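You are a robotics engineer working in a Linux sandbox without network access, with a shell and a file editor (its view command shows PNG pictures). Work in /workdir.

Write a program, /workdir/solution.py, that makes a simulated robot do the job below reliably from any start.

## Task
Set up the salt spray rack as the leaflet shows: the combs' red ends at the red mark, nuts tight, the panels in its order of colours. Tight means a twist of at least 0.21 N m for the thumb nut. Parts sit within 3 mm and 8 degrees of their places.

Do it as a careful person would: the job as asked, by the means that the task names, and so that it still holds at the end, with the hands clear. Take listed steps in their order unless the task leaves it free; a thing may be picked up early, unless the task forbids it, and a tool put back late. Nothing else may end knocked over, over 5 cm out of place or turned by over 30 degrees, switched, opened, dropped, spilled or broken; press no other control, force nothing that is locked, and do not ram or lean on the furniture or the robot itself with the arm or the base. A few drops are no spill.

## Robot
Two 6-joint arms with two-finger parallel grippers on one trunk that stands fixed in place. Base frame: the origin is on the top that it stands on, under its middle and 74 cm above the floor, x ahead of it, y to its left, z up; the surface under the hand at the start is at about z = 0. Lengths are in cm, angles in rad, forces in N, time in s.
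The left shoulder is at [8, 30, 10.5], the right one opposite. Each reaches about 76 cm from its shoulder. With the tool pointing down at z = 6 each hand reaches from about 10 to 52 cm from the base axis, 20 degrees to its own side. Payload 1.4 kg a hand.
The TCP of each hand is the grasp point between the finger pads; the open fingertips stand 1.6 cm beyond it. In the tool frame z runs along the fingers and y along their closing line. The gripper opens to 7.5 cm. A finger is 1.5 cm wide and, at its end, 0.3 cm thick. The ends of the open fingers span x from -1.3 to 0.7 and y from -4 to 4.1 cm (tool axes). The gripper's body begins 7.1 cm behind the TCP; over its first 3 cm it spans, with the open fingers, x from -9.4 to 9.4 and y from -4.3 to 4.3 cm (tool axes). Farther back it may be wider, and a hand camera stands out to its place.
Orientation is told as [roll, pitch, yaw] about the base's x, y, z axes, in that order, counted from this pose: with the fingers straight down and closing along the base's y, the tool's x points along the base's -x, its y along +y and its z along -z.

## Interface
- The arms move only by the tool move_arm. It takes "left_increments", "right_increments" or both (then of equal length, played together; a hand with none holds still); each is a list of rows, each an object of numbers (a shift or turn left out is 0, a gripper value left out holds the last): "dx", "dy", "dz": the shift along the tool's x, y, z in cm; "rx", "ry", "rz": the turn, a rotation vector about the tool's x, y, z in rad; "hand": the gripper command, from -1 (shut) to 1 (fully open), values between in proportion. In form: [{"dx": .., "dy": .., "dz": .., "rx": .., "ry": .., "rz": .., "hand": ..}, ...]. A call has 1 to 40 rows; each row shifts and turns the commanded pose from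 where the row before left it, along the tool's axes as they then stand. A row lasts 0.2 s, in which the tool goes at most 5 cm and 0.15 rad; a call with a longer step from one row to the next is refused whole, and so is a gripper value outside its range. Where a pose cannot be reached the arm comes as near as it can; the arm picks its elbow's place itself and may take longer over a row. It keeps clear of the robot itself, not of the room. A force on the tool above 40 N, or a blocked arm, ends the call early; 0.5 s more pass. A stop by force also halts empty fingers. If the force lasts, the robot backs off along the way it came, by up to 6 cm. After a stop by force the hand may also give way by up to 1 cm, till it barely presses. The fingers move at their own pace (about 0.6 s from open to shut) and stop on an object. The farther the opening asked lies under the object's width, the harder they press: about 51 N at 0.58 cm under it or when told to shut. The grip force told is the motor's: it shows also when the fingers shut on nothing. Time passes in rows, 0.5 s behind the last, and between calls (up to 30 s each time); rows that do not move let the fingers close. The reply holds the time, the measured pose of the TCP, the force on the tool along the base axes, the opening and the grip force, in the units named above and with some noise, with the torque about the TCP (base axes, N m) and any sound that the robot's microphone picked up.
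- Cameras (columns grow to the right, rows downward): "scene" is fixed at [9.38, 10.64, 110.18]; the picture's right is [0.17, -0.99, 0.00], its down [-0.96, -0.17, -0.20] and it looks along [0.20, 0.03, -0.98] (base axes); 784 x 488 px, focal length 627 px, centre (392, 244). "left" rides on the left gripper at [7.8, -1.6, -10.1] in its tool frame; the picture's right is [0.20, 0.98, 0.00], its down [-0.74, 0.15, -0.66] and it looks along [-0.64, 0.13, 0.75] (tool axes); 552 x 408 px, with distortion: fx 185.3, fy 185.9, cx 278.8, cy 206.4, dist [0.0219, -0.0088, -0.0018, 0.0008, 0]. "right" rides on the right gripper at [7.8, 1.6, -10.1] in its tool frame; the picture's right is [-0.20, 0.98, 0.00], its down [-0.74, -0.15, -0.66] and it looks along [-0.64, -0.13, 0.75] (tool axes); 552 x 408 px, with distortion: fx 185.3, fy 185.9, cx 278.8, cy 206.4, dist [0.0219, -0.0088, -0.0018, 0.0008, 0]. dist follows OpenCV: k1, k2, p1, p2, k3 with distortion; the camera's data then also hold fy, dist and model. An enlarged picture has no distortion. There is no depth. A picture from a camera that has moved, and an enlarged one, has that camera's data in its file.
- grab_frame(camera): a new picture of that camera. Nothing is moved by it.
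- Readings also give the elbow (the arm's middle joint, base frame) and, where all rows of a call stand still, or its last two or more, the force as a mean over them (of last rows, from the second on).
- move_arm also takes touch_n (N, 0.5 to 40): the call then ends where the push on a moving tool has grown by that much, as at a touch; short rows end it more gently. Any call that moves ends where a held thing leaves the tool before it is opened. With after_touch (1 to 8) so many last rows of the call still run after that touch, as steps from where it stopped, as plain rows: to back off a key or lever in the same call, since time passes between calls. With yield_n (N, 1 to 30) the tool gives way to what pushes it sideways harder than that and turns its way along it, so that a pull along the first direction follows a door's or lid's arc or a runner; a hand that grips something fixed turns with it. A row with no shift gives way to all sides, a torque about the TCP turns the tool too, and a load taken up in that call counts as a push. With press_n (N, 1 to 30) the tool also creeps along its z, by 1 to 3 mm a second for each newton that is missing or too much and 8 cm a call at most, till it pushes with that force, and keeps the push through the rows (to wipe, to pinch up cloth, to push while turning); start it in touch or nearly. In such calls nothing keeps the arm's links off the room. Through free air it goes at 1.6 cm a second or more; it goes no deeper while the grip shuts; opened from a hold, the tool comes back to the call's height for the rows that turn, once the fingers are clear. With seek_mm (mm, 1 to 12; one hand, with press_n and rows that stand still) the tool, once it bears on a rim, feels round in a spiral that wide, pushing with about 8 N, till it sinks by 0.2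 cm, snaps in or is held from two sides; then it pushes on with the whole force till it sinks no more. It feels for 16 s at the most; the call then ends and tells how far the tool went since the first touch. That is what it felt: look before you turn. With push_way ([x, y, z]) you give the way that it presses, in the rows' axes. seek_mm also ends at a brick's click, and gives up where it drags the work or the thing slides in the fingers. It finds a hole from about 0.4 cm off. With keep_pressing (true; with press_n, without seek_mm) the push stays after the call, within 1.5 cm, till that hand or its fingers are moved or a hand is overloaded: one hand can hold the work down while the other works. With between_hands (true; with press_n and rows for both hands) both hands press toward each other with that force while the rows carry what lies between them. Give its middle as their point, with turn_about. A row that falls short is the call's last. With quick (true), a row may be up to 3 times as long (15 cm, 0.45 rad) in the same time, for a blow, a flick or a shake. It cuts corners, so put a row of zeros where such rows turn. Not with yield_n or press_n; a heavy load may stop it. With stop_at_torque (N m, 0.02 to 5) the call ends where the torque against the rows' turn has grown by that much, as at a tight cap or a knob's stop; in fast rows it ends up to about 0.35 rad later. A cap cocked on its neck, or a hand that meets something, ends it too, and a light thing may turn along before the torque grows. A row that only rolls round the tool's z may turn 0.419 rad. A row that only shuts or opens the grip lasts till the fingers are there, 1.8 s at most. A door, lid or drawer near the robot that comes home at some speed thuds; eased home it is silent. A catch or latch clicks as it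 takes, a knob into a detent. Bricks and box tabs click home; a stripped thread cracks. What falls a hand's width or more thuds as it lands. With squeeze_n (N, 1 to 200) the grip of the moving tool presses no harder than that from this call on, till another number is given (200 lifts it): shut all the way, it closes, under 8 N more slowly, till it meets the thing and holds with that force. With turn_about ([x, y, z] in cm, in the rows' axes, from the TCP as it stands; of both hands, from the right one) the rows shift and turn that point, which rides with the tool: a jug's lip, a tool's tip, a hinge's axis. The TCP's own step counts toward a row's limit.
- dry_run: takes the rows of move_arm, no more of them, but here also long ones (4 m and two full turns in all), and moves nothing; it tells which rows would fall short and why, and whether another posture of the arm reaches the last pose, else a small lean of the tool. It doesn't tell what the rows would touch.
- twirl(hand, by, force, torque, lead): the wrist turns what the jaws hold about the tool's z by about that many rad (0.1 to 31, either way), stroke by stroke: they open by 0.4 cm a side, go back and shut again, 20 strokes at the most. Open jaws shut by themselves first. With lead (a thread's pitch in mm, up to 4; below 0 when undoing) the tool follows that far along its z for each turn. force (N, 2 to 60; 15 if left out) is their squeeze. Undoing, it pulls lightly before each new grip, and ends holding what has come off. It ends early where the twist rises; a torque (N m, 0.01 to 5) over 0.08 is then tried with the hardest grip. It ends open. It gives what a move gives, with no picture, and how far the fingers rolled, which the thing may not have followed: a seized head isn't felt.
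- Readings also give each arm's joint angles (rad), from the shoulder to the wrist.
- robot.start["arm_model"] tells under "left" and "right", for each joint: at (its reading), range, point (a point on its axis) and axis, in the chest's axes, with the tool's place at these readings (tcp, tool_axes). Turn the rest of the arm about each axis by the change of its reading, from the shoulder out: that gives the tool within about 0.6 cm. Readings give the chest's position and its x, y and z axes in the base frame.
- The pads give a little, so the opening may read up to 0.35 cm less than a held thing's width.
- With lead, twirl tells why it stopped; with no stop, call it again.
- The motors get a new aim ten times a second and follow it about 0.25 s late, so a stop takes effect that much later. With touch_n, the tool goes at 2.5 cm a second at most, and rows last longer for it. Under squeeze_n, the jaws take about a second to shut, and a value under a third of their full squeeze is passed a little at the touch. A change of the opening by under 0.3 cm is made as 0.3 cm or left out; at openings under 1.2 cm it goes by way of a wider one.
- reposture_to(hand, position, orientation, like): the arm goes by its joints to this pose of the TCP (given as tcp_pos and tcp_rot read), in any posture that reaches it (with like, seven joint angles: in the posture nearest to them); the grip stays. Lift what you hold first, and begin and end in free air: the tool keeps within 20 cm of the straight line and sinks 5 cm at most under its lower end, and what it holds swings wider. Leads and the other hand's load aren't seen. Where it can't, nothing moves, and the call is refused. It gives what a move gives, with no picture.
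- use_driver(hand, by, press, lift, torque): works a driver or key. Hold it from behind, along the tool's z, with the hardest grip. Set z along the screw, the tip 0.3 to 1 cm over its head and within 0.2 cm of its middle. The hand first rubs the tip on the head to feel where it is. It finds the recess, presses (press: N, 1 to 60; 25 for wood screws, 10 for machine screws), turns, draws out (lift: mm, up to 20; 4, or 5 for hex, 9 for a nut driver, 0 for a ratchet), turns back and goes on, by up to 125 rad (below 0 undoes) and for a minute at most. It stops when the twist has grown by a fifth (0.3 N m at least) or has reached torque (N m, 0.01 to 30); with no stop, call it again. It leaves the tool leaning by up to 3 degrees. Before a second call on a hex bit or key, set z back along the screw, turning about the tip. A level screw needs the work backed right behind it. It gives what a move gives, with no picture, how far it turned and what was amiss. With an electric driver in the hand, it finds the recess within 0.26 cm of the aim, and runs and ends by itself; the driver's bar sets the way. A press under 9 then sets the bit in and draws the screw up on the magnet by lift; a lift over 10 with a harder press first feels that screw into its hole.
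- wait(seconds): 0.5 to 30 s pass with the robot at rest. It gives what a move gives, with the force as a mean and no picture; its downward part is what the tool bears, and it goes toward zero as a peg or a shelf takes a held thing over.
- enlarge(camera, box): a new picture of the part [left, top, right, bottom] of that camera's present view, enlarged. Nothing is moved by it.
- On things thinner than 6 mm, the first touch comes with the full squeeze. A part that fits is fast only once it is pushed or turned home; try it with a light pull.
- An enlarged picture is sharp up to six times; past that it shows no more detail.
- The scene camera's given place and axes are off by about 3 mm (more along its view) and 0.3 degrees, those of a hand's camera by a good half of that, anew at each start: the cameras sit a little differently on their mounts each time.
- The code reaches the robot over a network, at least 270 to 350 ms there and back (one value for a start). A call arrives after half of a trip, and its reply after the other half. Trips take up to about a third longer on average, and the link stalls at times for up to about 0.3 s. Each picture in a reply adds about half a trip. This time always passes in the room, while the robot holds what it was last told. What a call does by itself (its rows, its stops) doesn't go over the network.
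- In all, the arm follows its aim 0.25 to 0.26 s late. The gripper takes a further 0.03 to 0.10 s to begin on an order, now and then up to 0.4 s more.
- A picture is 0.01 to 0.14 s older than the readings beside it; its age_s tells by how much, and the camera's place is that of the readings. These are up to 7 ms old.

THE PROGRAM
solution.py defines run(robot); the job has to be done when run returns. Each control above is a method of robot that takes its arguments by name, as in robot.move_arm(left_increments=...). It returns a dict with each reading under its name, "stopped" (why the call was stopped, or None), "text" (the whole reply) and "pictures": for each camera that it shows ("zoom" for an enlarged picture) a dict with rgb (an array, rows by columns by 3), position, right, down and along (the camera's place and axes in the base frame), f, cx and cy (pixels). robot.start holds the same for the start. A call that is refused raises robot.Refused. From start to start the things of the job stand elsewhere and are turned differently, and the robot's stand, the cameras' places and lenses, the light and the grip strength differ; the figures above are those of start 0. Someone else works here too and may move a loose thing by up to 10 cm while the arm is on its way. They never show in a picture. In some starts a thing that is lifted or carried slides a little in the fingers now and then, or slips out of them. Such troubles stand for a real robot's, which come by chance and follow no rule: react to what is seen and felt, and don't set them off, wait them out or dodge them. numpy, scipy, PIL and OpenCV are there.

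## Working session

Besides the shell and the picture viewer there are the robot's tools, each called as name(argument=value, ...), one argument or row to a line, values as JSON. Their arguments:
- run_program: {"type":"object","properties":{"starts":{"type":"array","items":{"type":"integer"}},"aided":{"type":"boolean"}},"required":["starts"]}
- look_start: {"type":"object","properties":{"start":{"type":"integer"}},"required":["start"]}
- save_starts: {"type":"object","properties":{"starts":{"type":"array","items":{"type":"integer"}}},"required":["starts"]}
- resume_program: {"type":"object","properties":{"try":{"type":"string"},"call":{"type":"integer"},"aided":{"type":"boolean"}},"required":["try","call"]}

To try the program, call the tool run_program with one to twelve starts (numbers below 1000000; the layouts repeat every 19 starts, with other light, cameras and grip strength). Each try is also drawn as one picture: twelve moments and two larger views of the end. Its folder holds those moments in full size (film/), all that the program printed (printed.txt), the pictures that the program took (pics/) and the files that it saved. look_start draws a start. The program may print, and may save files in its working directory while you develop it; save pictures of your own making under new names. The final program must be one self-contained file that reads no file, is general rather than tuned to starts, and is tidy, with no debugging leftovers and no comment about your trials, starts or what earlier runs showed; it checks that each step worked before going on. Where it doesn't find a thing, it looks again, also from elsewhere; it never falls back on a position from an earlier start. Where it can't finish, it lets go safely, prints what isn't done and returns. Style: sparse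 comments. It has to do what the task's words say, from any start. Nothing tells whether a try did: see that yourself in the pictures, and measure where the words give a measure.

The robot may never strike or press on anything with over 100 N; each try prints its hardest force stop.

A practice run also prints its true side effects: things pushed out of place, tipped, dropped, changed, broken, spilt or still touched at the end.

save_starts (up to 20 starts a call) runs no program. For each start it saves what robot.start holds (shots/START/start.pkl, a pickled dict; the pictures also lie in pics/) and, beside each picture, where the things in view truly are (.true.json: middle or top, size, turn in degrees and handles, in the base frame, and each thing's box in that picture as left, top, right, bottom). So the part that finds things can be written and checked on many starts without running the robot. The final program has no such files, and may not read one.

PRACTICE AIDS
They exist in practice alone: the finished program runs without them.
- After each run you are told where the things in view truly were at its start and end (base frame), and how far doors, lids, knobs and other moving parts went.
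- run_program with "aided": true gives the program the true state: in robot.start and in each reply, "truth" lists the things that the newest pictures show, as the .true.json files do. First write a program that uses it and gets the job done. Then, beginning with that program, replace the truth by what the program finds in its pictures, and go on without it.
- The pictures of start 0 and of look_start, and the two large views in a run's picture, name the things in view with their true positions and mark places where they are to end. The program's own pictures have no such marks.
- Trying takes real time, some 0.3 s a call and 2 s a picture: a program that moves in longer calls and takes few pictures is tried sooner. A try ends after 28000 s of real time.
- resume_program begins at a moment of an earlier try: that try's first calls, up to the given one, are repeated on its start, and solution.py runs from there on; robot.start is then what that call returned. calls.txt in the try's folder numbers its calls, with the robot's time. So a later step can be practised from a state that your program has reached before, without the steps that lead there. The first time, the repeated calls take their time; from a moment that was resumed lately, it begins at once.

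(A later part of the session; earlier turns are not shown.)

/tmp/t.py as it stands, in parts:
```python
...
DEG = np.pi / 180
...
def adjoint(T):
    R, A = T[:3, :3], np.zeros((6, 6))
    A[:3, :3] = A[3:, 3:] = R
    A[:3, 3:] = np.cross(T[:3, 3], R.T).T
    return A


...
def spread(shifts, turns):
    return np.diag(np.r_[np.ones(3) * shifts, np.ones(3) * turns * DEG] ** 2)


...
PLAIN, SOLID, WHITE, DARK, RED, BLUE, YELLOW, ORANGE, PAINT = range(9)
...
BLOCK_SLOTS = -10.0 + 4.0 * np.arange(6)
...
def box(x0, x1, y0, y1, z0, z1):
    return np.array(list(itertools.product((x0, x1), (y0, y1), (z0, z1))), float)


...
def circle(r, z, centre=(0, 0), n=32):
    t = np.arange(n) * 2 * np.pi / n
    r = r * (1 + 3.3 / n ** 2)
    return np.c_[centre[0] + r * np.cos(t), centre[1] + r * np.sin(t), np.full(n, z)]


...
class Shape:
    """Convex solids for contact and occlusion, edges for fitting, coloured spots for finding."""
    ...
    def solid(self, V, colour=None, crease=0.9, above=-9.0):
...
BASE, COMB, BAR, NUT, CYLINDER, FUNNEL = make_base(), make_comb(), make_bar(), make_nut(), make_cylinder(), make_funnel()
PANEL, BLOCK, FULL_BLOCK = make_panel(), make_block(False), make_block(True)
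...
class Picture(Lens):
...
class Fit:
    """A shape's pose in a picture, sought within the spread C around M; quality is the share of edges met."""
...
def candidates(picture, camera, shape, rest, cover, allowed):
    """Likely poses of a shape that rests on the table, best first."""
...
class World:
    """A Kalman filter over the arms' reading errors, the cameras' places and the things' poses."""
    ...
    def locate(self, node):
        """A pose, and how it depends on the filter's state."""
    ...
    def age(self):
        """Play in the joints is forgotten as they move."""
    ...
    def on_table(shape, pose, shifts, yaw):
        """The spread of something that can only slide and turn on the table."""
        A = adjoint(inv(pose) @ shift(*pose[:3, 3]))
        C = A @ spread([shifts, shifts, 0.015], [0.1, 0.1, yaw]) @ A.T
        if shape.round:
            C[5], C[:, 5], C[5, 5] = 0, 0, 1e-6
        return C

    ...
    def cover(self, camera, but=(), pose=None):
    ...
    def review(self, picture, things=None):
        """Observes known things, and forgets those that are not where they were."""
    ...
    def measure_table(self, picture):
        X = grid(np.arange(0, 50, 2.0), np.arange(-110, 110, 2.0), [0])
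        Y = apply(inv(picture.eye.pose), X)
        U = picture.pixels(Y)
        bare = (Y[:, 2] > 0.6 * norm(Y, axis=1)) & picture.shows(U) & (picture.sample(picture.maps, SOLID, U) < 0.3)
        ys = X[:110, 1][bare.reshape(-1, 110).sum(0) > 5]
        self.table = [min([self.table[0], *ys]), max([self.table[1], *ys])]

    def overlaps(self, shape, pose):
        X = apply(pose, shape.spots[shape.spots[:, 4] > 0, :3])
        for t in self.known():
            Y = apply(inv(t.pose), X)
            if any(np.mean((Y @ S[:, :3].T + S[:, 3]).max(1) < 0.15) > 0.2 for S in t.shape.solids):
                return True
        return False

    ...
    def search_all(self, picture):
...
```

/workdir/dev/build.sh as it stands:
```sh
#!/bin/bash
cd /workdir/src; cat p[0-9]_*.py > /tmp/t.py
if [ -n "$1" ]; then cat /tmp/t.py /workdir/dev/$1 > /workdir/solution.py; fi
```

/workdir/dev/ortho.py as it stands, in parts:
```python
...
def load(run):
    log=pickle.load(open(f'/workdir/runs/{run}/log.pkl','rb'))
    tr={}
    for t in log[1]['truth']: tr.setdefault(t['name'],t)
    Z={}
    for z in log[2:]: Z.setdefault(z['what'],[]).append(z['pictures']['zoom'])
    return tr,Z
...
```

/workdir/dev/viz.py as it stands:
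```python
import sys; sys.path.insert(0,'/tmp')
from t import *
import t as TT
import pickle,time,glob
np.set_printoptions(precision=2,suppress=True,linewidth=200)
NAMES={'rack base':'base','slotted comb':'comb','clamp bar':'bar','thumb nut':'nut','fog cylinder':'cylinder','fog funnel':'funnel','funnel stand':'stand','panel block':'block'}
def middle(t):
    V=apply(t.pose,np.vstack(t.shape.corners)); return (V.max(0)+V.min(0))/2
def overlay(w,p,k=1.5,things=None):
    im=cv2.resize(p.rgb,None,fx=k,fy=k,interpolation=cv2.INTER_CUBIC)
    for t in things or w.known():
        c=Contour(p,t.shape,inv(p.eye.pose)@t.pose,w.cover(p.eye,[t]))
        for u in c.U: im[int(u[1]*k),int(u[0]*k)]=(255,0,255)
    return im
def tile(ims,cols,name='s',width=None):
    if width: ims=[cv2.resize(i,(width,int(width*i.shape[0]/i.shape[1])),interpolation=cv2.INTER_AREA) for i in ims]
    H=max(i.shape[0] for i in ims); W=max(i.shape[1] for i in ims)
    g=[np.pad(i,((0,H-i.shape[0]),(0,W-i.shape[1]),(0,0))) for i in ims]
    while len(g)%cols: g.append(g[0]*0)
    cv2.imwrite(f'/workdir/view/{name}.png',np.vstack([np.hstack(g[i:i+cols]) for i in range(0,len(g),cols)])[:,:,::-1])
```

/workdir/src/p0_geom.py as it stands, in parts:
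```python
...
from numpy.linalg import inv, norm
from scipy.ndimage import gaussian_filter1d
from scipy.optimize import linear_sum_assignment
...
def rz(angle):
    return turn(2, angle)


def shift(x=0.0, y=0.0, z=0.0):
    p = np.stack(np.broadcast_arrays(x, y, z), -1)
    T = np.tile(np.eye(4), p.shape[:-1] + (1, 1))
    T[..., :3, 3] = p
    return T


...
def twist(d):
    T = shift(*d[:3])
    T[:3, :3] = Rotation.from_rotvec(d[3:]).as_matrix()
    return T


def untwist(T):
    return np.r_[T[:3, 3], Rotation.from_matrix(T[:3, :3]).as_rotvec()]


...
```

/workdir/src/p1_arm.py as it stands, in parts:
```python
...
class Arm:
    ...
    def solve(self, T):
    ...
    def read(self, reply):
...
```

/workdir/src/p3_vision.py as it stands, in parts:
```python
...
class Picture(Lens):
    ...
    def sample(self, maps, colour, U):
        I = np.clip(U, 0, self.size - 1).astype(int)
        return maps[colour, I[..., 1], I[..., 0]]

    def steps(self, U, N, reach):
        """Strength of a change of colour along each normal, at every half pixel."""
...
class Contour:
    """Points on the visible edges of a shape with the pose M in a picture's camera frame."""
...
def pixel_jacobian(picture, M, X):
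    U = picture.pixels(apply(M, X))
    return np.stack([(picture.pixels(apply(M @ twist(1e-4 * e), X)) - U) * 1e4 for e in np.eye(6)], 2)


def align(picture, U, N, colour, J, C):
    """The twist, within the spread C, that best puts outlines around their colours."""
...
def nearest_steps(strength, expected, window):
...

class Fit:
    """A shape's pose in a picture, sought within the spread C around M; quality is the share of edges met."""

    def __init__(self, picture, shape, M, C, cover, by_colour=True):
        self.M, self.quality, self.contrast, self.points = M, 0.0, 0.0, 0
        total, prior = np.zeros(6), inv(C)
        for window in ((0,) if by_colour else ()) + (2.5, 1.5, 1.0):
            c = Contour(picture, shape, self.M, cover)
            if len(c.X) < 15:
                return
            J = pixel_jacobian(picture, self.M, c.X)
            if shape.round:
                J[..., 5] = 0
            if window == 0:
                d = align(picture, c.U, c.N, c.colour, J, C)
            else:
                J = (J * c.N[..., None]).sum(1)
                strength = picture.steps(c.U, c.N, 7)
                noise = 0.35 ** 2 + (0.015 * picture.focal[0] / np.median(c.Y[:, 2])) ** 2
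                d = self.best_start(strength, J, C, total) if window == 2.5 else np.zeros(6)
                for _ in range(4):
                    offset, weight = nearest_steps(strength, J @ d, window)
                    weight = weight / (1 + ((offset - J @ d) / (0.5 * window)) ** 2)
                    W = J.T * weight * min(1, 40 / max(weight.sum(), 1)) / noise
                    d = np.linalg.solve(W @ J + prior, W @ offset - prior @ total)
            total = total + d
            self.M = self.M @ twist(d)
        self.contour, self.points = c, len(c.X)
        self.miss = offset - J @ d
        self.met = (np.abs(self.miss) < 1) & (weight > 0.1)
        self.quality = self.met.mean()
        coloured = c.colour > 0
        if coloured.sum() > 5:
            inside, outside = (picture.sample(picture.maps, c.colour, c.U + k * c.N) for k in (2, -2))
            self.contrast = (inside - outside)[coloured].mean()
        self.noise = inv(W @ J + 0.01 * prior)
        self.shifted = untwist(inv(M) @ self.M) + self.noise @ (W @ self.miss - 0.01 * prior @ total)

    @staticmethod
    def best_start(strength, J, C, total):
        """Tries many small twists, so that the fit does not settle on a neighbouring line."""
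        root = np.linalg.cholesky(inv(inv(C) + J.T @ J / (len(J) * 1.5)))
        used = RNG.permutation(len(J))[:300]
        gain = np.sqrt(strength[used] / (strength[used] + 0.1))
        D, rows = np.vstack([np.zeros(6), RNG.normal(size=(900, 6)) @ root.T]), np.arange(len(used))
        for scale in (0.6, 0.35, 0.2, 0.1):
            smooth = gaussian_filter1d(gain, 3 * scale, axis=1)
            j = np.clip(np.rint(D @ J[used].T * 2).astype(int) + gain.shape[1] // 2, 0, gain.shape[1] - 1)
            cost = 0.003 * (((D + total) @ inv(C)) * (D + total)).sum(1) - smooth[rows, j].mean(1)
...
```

View /workdir/view/s.png

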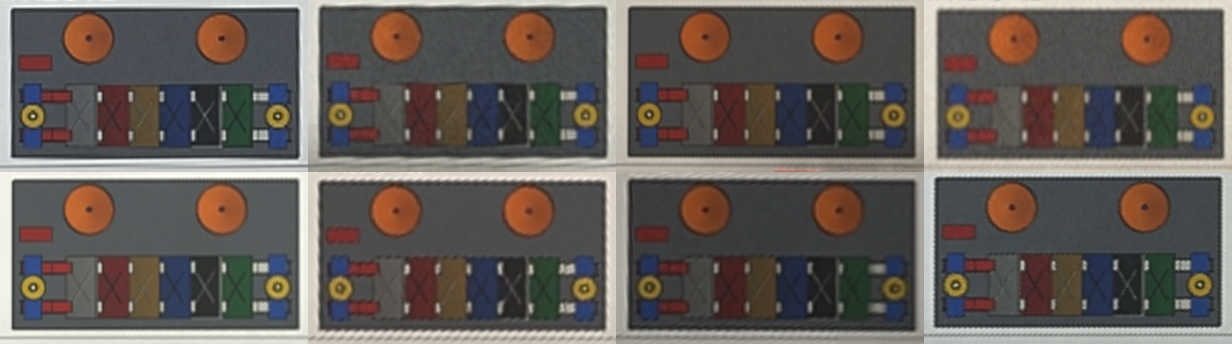

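```bash
cd /workdir/dev; python3 t2.py 15 0 5 6 8 9 11 | cut -c1-220; cp ../view/s.png ../view/s2.png;  python3 t2.py 0 0 8 9 11 12 13 | cut -c1-220
```

```text
0 scene ok 0 BAD [] new ['leaflet', 'funnel', 'funnel', 'comb', 'comb', 'nut', 'nut', 'bar', 'bar', 'stand'] lost []
1 scene ok 10 BAD [] new ['cylinder'] lost []
2 scene ok 10 BAD [] new [] lost []
3 scene ok 2 BAD ['comb'] new [] lost []
4 scene ok 2 BAD ['comb'] new [] lost ['comb']
5 left ok 7 BAD ['nut'] new ['base', 'cylinder', 'comb'] lost []
6 left ok 9 BAD [] new [] lost []
7 left ok 6 BAD [] new [] lost []
8 left ok 5 BAD [] new [] lost []
9 left ok 6 BAD [] new [] lost []
10 left ok 0 BAD [] new ['block', 'panel', 'panel', 'panel', 'panel', 'panel', 'panel'] lost []
11 right ok 11 BAD ['funnel'] new [] lost []
12 right ok 10 BAD ['funnel'] new [] lost ['funnel']
13 right ok 5 BAD [] new [] lost []
14 right ok 11 BAD [] new ['funnel'] lost []
15 right ok 6 BAD ['nut'] new [] lost []
16 right ok 9 BAD [] new [] lost []
17 right ok 6 BAD [] new [] lost []
18 right ok 2 BAD [] new [] lost []
19 right ok 8 BAD [] new [] lost []
012_start15 18s ['base:0.6', 'funnel:0.8', 'funnel:0.5', 'cylinder:0.6', 'cylinder:0.5', 'comb:0.7', 'comb:0.5', 'nut:0.7', 'nut:0.6', 'bar:0.8', 'bar:0.6', 'panel:0.7', 'panel:0.7', 'panel:0.8', 'panel:0.8', 'panel:1.0'
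0 scene ok 0 BAD [] new ['leaflet', 'funnel', 'funnel', 'cylinder', 'comb', 'comb', 'nut', 'nut', 'bar', 'bar', 'stand'] lost []
1 scene ok 2 BAD [] new [] lost []
2 scene ok 7 BAD [] new [] lost []
3 scene ok 0 BAD [] new [] lost []
4 scene ok 7 BAD [] new [] lost []
5 left ok 9 BAD [] new ['base', 'cylinder'] lost []
6 left ok 9 BAD [] new [] lost []
7 left ok 6 BAD [] new [] lost []
8 left ok 6 BAD [] new [] lost []
9 left ok 5 BAD ['stand'] new [] lost []
10 left ok 3 BAD [] new [] lost []
11 left ok 2 BAD [] new [] lost []
12 left ok 3 BAD [] new [] lost []
13 left ok 0 BAD [] new [] lost []
14 right ok 10 BAD ['funnel'] new [] lost []
15 right ok 6 BAD ['funnel'] new [] lost []
16 right ok 8 BAD [] new [] lost []
17 right ok 7 BAD [] new [] lost []
18 right ok 1 BAD [] new [] lost []
19 right ok 7 BAD [] new [] lost []
012_start0 17s ['base:0.6', 'block:MISSING', 'funnel:0.7', 'funnel:1.0', 'cylinder:0.9', 'cylinder:0.9', 'comb:0.7', 'comb:0.7', 'nut:0.8', 'nut:0.9', 'bar:0.8', 'bar:0.9', 'panel:MISSING', 'panel:MISSING', 'panel:MISSIN
```

View /workdir/view/s2.png

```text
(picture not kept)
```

View /workdir/view/s.png

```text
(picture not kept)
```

```bash
cd /workdir/dev; cat > t10.py <<'EOF'
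from viz import *
def upto(s,n,run='012'):
    start,log,truth=pickle.load(open(glob.glob(f'../runs/{run}_start{s}/log.pkl')[0],'rb'))
    class R: pass
    R.start=start; w=World(R)
    for i,(name,data,qs) in enumerate(log[:n+1]):
        for a,q in zip(w.arms,qs): a.travel+=np.abs(q-a.q); a.q=q
        p=Picture(data,w.cameras[name]); w.age(); w.review(p)
        if i<n: w.search_all(p)
    return w,p,truth
def show(w,p,shape):
    camera,H=w.locate(p.eye); cover=w.cover(p.eye)
    found=[c for rest in shape.rests for c in candidates(p,camera,shape,rest,cover,w.over_table)]
    for score,pose in sorted(found,key=lambda c:-c[0])[:8]:
        A=adjoint(inv(pose)@camera)@H
        C=w.on_table(shape,pose,0.7,1.5*shape.pitch/DEG)+A@w.P@A.T+spread(0.03,0.1)
        fit=Fit(p,shape,inv(camera)@pose,C,cover); T=camera@fit.M
        print(round(score,2),pose[:3,3],round(np.degrees(np.arctan2(pose[1,0],pose[0,0]))),'z',pose[2,2].round(2),'->',T[:3,3],'q',round(fit.quality,2),'c',round(fit.contrast,2),fit.points,fit.points and fit.contour.whole,w.overlaps(shape,T))
if __name__=='__main__':
    for s,n in((15,8),(0,11),(0,0)):
        w,p,truth=upto(s,n); print(s,n,w.table,np.mean([x['centre'] for x in truth if 'panel' in x['name']],0)); show(w,p,FULL_BLOCK)
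    w,p,truth=upto(15,0); w.measure_table(p); print([x['centre'] for x in truth if 'funnel' in x['name']]); show(w,p,FUNNEL)
EOF
python3 t10.py
```

```text
15 8 [np.float64(-66.0), 42.0] [33.78 25.25  5.6 ]
0.65 [33.5  24.53  0.  ] 96 z 1.0 -> [33.36 24.63 -0.04] q 0.63 c 0.31 516 516 False
0.62 [32.8 24.5  0. ] -80 z 1.0 -> [33.42 24.62 -0.03] q 0.61 c 0.31 516 516 False
0.53 [39.55 13.1   0.  ] 148 z 1.0 -> [40.4  12.14  0.01] q 0.42 c 0.21 344 344 False
0.52 [40.17 12.46  0.  ] -32 z 1.0 -> [40.85 11.98 -0.03] q 0.43 c 0.22 340 343 False
0.5 [31.63 24.16  0.  ] -72 z 1.0 -> [33.37 24.63 -0.04] q 0.62 c 0.3 514 514 False
0 11 [np.float64(-46.0), np.float64(82.0)] [20.18 48.92  5.6 ]
0.7 [20.55 47.96  0.  ] -60 z 1.0 -> [20.35 48.   -0.23] q 0.53 c 0.23 489 489 False
0.64 [15.79 57.46  0.  ] 96 z 1.0 -> [16.3  58.73  0.08] q 0.21 c 0.03 253 262 False
0.62 [13.96 58.23  0.  ] 120 z 1.0 -> [14.49 58.34 -0.15] q 0.37 c 0.23 411 411 False
0.62 [18.94 50.05  0.  ] -72 z 1.0 -> [18.4  51.4  -0.19] q 0.43 c 0.23 471 471 False
0.61 [16.9  57.03  0.  ] 72 z 1.0 -> [17.25 56.71 -0.14] q 0.18 c 0.04 261 271 False
0 0 [-30.0, 42.0] [20.18 48.92  5.6 ]
0.55 [-10.24  38.04   0.  ] 100 z 1.0 -> [-11.14  38.17   0.2 ] q 0.34 c 0.15 73 281 False
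0.46 [-10.48  29.16   0.  ] 100 z 1.0 -> [-11.2   30.26  -0.02] q 0.35 c 0.11 93 220 False
0.45 [-10.34  35.18   0.  ] 100 z 1.0 -> [-11.29  38.14   0.47] q 0.26 c 0.17 72 274 False
0.44 [-9.55 26.17  0.  ] 96 z 1.0 -> [-11.09  26.06   0.54] q 0.42 c 0.13 114 199 False
0.43 [-9.43 23.08  0.  ] 100 z 1.0 -> [-10.99  26.04   1.17] q 0.37 c 0.11 118 200 False
[[25.7, -50.9, 3.9], [37.9, -27.9, 3.9]]
0.83 [ 41.28 -37.56   0.33] -160 z 0.34 -> [ 43.16 -38.85  -1.45] q 0.69 c 0.93 55 55 False
0.78 [ 36.68 -37.68   0.33] 160 z 0.34 -> [ 36.63 -38.45  -0.37] q 0.63 c 0.78 63 63 False
0.72 [ 37.01 -25.63   0.33] 20 z 0.34 -> [ 37.44 -26.94  -1.  ] q 0.87 c 0.72 71 71 False
0.71 [ 44.11 -34.87   0.33] -130 z 0.34 -> [ 44.76 -35.48  -0.2 ] q 0.67 c 0.8 63 63 False
0.68 [ 40.08 -35.3    0.33] -160 z 0.34 -> [ 40.94 -38.74  -0.63] q 0.69 c 0.91 54 54 False
0.67 [ 37.73 -27.19   0.  ] 0 z 1.0 -> [ 38.37 -29.86  -3.  ] q 0.94 c 0.81 66 66 False
0.67 [ 37.45 -26.35   0.8 ] 0 z 1.0 -> [ 38.17 -29.16  -2.35] q 0.94 c 0.82 66 66 False
0.58 [ 39.82 -33.85   7.8 ] 0 z -1.0 -> [ 39.76 -34.07   7.49] q 0.51 c 0.58 69 69 False
```

```bash
cd /workdir; python3 - <<'EOF'
s=open('src/p3_vision.py').read()
old=s[s.index("class Fit:"):s.index("    @staticmethod\n    def best_start")]
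new='''class Fit:
    """A shape's pose in a picture, sought within the spread C around M; quality is the share of edges met."""

    def __init__(self, picture, shape, M, C, cover):
        self.M, self.quality, self.contrast, self.points = M, 0.0, 0.0, 0
        total, prior = np.zeros(7), block_diag(inv(C), 0)
        blur = np.diag([0] * 6 + [1 / 0.3 ** 2])  # blur moves all edges in or out alike
        for window in (0, 2.5, 1.5, 1.0):
            c = Contour(picture, shape, self.M, cover)
            if len(c.X) < 15:
                return
            J = pixel_jacobian(picture, self.M, c.X)
            if shape.round:
                J[..., 5] = 0
            if window == 0:
                d = align(picture, c.U, c.N, c.colour, J, C)
            else:
                J = np.c_[(J * c.N[..., None]).sum(1), np.ones(len(J))]
                strength = picture.steps(c.U, c.N, 7)
                noise = 0.35 ** 2 + (0.015 * picture.focal[0] / np.median(c.Y[:, 2])) ** 2
                d = np.r_[self.best_start(strength, J[:, :6], C, total[:6]), 0] if window == 2.5 else np.zeros(7)
                for _ in range(4):
                    offset, weight = nearest_steps(strength, J @ d, window)
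                    weight = weight / (1 + ((offset - J @ d) / (0.5 * window)) ** 2)
                    W = J.T * weight * min(1, 40 / max(weight.sum(), 1)) / noise
                    d = np.linalg.solve(W @ J + prior + blur, W @ offset - prior @ total)
            total[:6] += d[:6]
            self.M = self.M @ twist(d[:6])
        self.contour, self.points = c, len(c.X)
        miss = offset - J @ d
        self.met = (np.abs(miss) < 1) & (weight > 0.1)
        self.quality = self.met.mean()
        coloured = c.colour > 0
        if coloured.sum() > 5:
            inside, outside = (picture.sample(picture.maps, c.colour, c.U + k * c.N) for k in (2, -2))
            self.contrast = (inside - outside)[coloured].mean()
        noise = inv(W @ J + 0.01 * prior + blur)
        self.noise = noise[:6, :6]
        self.shifted = untwist(inv(M) @ self.M) + (noise @ (W @ miss - 0.01 * prior @ total - blur @ d))[:6]

'''
s=s.replace(old,new)
open('src/p3_vision.py','w').write(s)
s=open('src/p0_geom.py').read()
s=s.replace("from scipy.ndimage","from scipy.linalg import block_diag\nfrom scipy.ndimage")
open('src/p0_geom.py','w').write(s)
EOF
cd dev; ./build.sh; cat >> viz.py <<'EOF'
def fitview(p,fit,k=2,pad=25):
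    im=cv2.resize(p.rgb,None,fx=k,fy=k,interpolation=cv2.INTER_CUBIC); c=fit.contour
    for u,m in zip(c.U,fit.met): cv2.circle(im,(int(u[0]*k),int(u[1]*k)),1,(0,255,0) if m else (255,0,255),-1)
    lo=np.maximum(c.U.min(0)-pad,0)*k; hi=(c.U.max(0)+pad)*k
    return im[int(lo[1]):int(hi[1]),int(lo[0]):int(hi[0])]
EOF
cat > t11.py <<'EOF'
from t10 import *
ims=[]
for s,n,pose in((15,9,shift(33.4,24.6)@rz(-81*DEG)),(0,12,shift(20.3,48.3)@rz(-61*DEG))):
    w,p,truth=upto(s,n); w.block.local=None
    fit=Fit(p,FULL_BLOCK,inv(p.eye.pose)@pose,w.on_table(FULL_BLOCK,pose,0.7,3)+spread(0.2,0.4),w.cover(p.eye)); print(fit.quality,fit.contrast); ims.append(fitview(p,fit,2))
tile(ims,2)
EOF
python3 t11.py
```

```text
0.6125511596180082 0.2869401
0.4704724409448819 0.25361446
```

View /workdir/view/s.png

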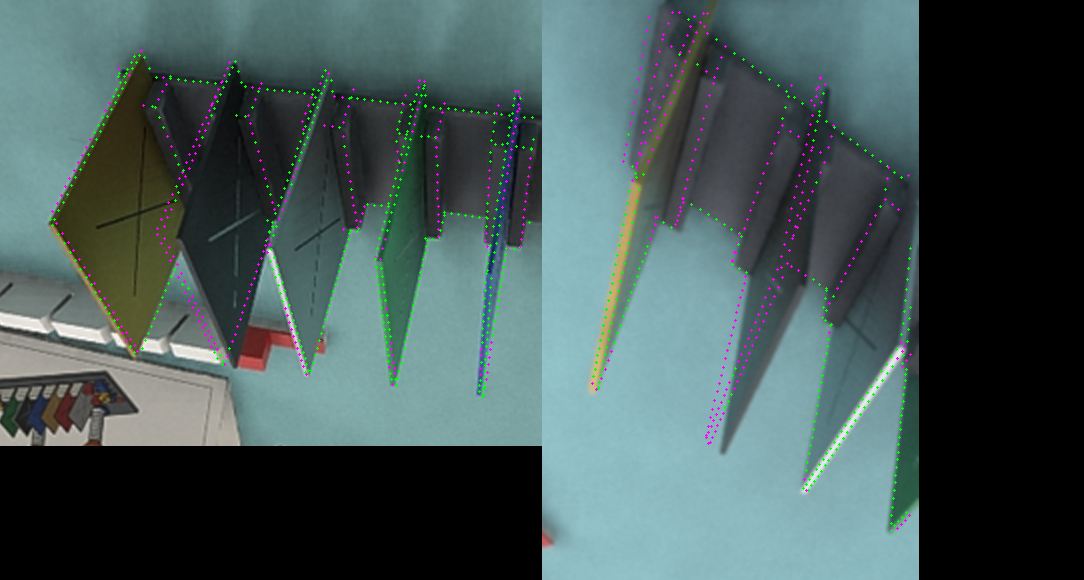

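```bash
cd /workdir/dev; cat > dims.py <<'EOF'
from viz import *
def score(views,shape):
    out=[]
    for p,M,cover in views:
        TT.RNG=np.random.default_rng(1)
        f=Fit(p,shape,M,spread(0.08,0.25),cover)
        if f.points<20: out.append(0); continue
        c=f.contour; st=p.steps(c.U,c.N,3); g=st/(st+0.06); m=g.shape[1]//2
        out.append((g[:,m]-0.5*(g[:,m-4]+g[:,m+4])).mean())
    return np.mean(out)
def tune(views,make,P,steps,rounds=2):
    P=dict(P)
    for r in range(rounds):
        for k,st in steps.items():
            vs=P[k]+st*np.arange(-2,3)/(1+r); sc=[score(views,make(**{**P,k:v})) for v in vs]
            P[k]=round(float(vs[np.argmax(sc)]),3)
        print(P,round(max(sc),3),flush=True)
    return P
EOF
cat > t12.py <<'EOF'
from dims import *
views=[]
for s in (15,8,5):
    start,log,truth=pickle.load(open(glob.glob(f'../runs/013_start{s}/log.pkl')[0],'rb'))
    class R: pass
    R.start=start; w=World(R); V=[]
    for i,(name,data,qs) in enumerate(log):
        for a,q in zip(w.arms,qs): a.travel+=np.abs(q-a.q); a.q=q
        p=Picture(data,w.cameras[name]); w.age(); seen=w.review(p)
        if i<12: w.search_all(p)
        elif seen.get(w.block) is not None:
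            M=inv(p.eye.pose)@w.block.pose; V.append((norm(M[:3,3]),(p,M,w.cover(p.eye,[w.block]))))
    views+=[v for d,v in sorted(V,key=lambda x:x[0])[:4]]
def make(L,W,H,r,h,w2):
    s=Shape('b'); s.solid(box(-L,L,-W,W,0,H),SOLID,above=0.1)
    for x in BLOCK_SLOTS: s.solid(box(x-r,x+r,-w2,w2,0,h),PLAIN,above=1)
    return s
P=tune(views,make,dict(L=11.5,W=2.5,H=0.6,r=0.7,h=2.5,w2=2.5),dict(r=0.12,h=0.25,L=0.25,W=0.12,w2=0.12,H=0.15),3)
tile([fitview(p,Fit(p,make(**P),M,spread(0.08,0.25),c),3) for p,M,c in views[:8]],4,width=480)
EOF
python3 t12.py
```

```text
{'L': 11.5, 'W': 2.5, 'H': 0.6, 'r': 0.94, 'h': 2.75, 'w2': 2.38} 0.148
{'L': 11.5, 'W': 2.56, 'H': 0.6, 'r': 0.94, 'h': 2.625, 'w2': 2.44} 0.153
{'L': 11.5, 'W': 2.6, 'H': 0.6, 'r': 0.94, 'h': 2.708, 'w2': 2.44} 0.152
```

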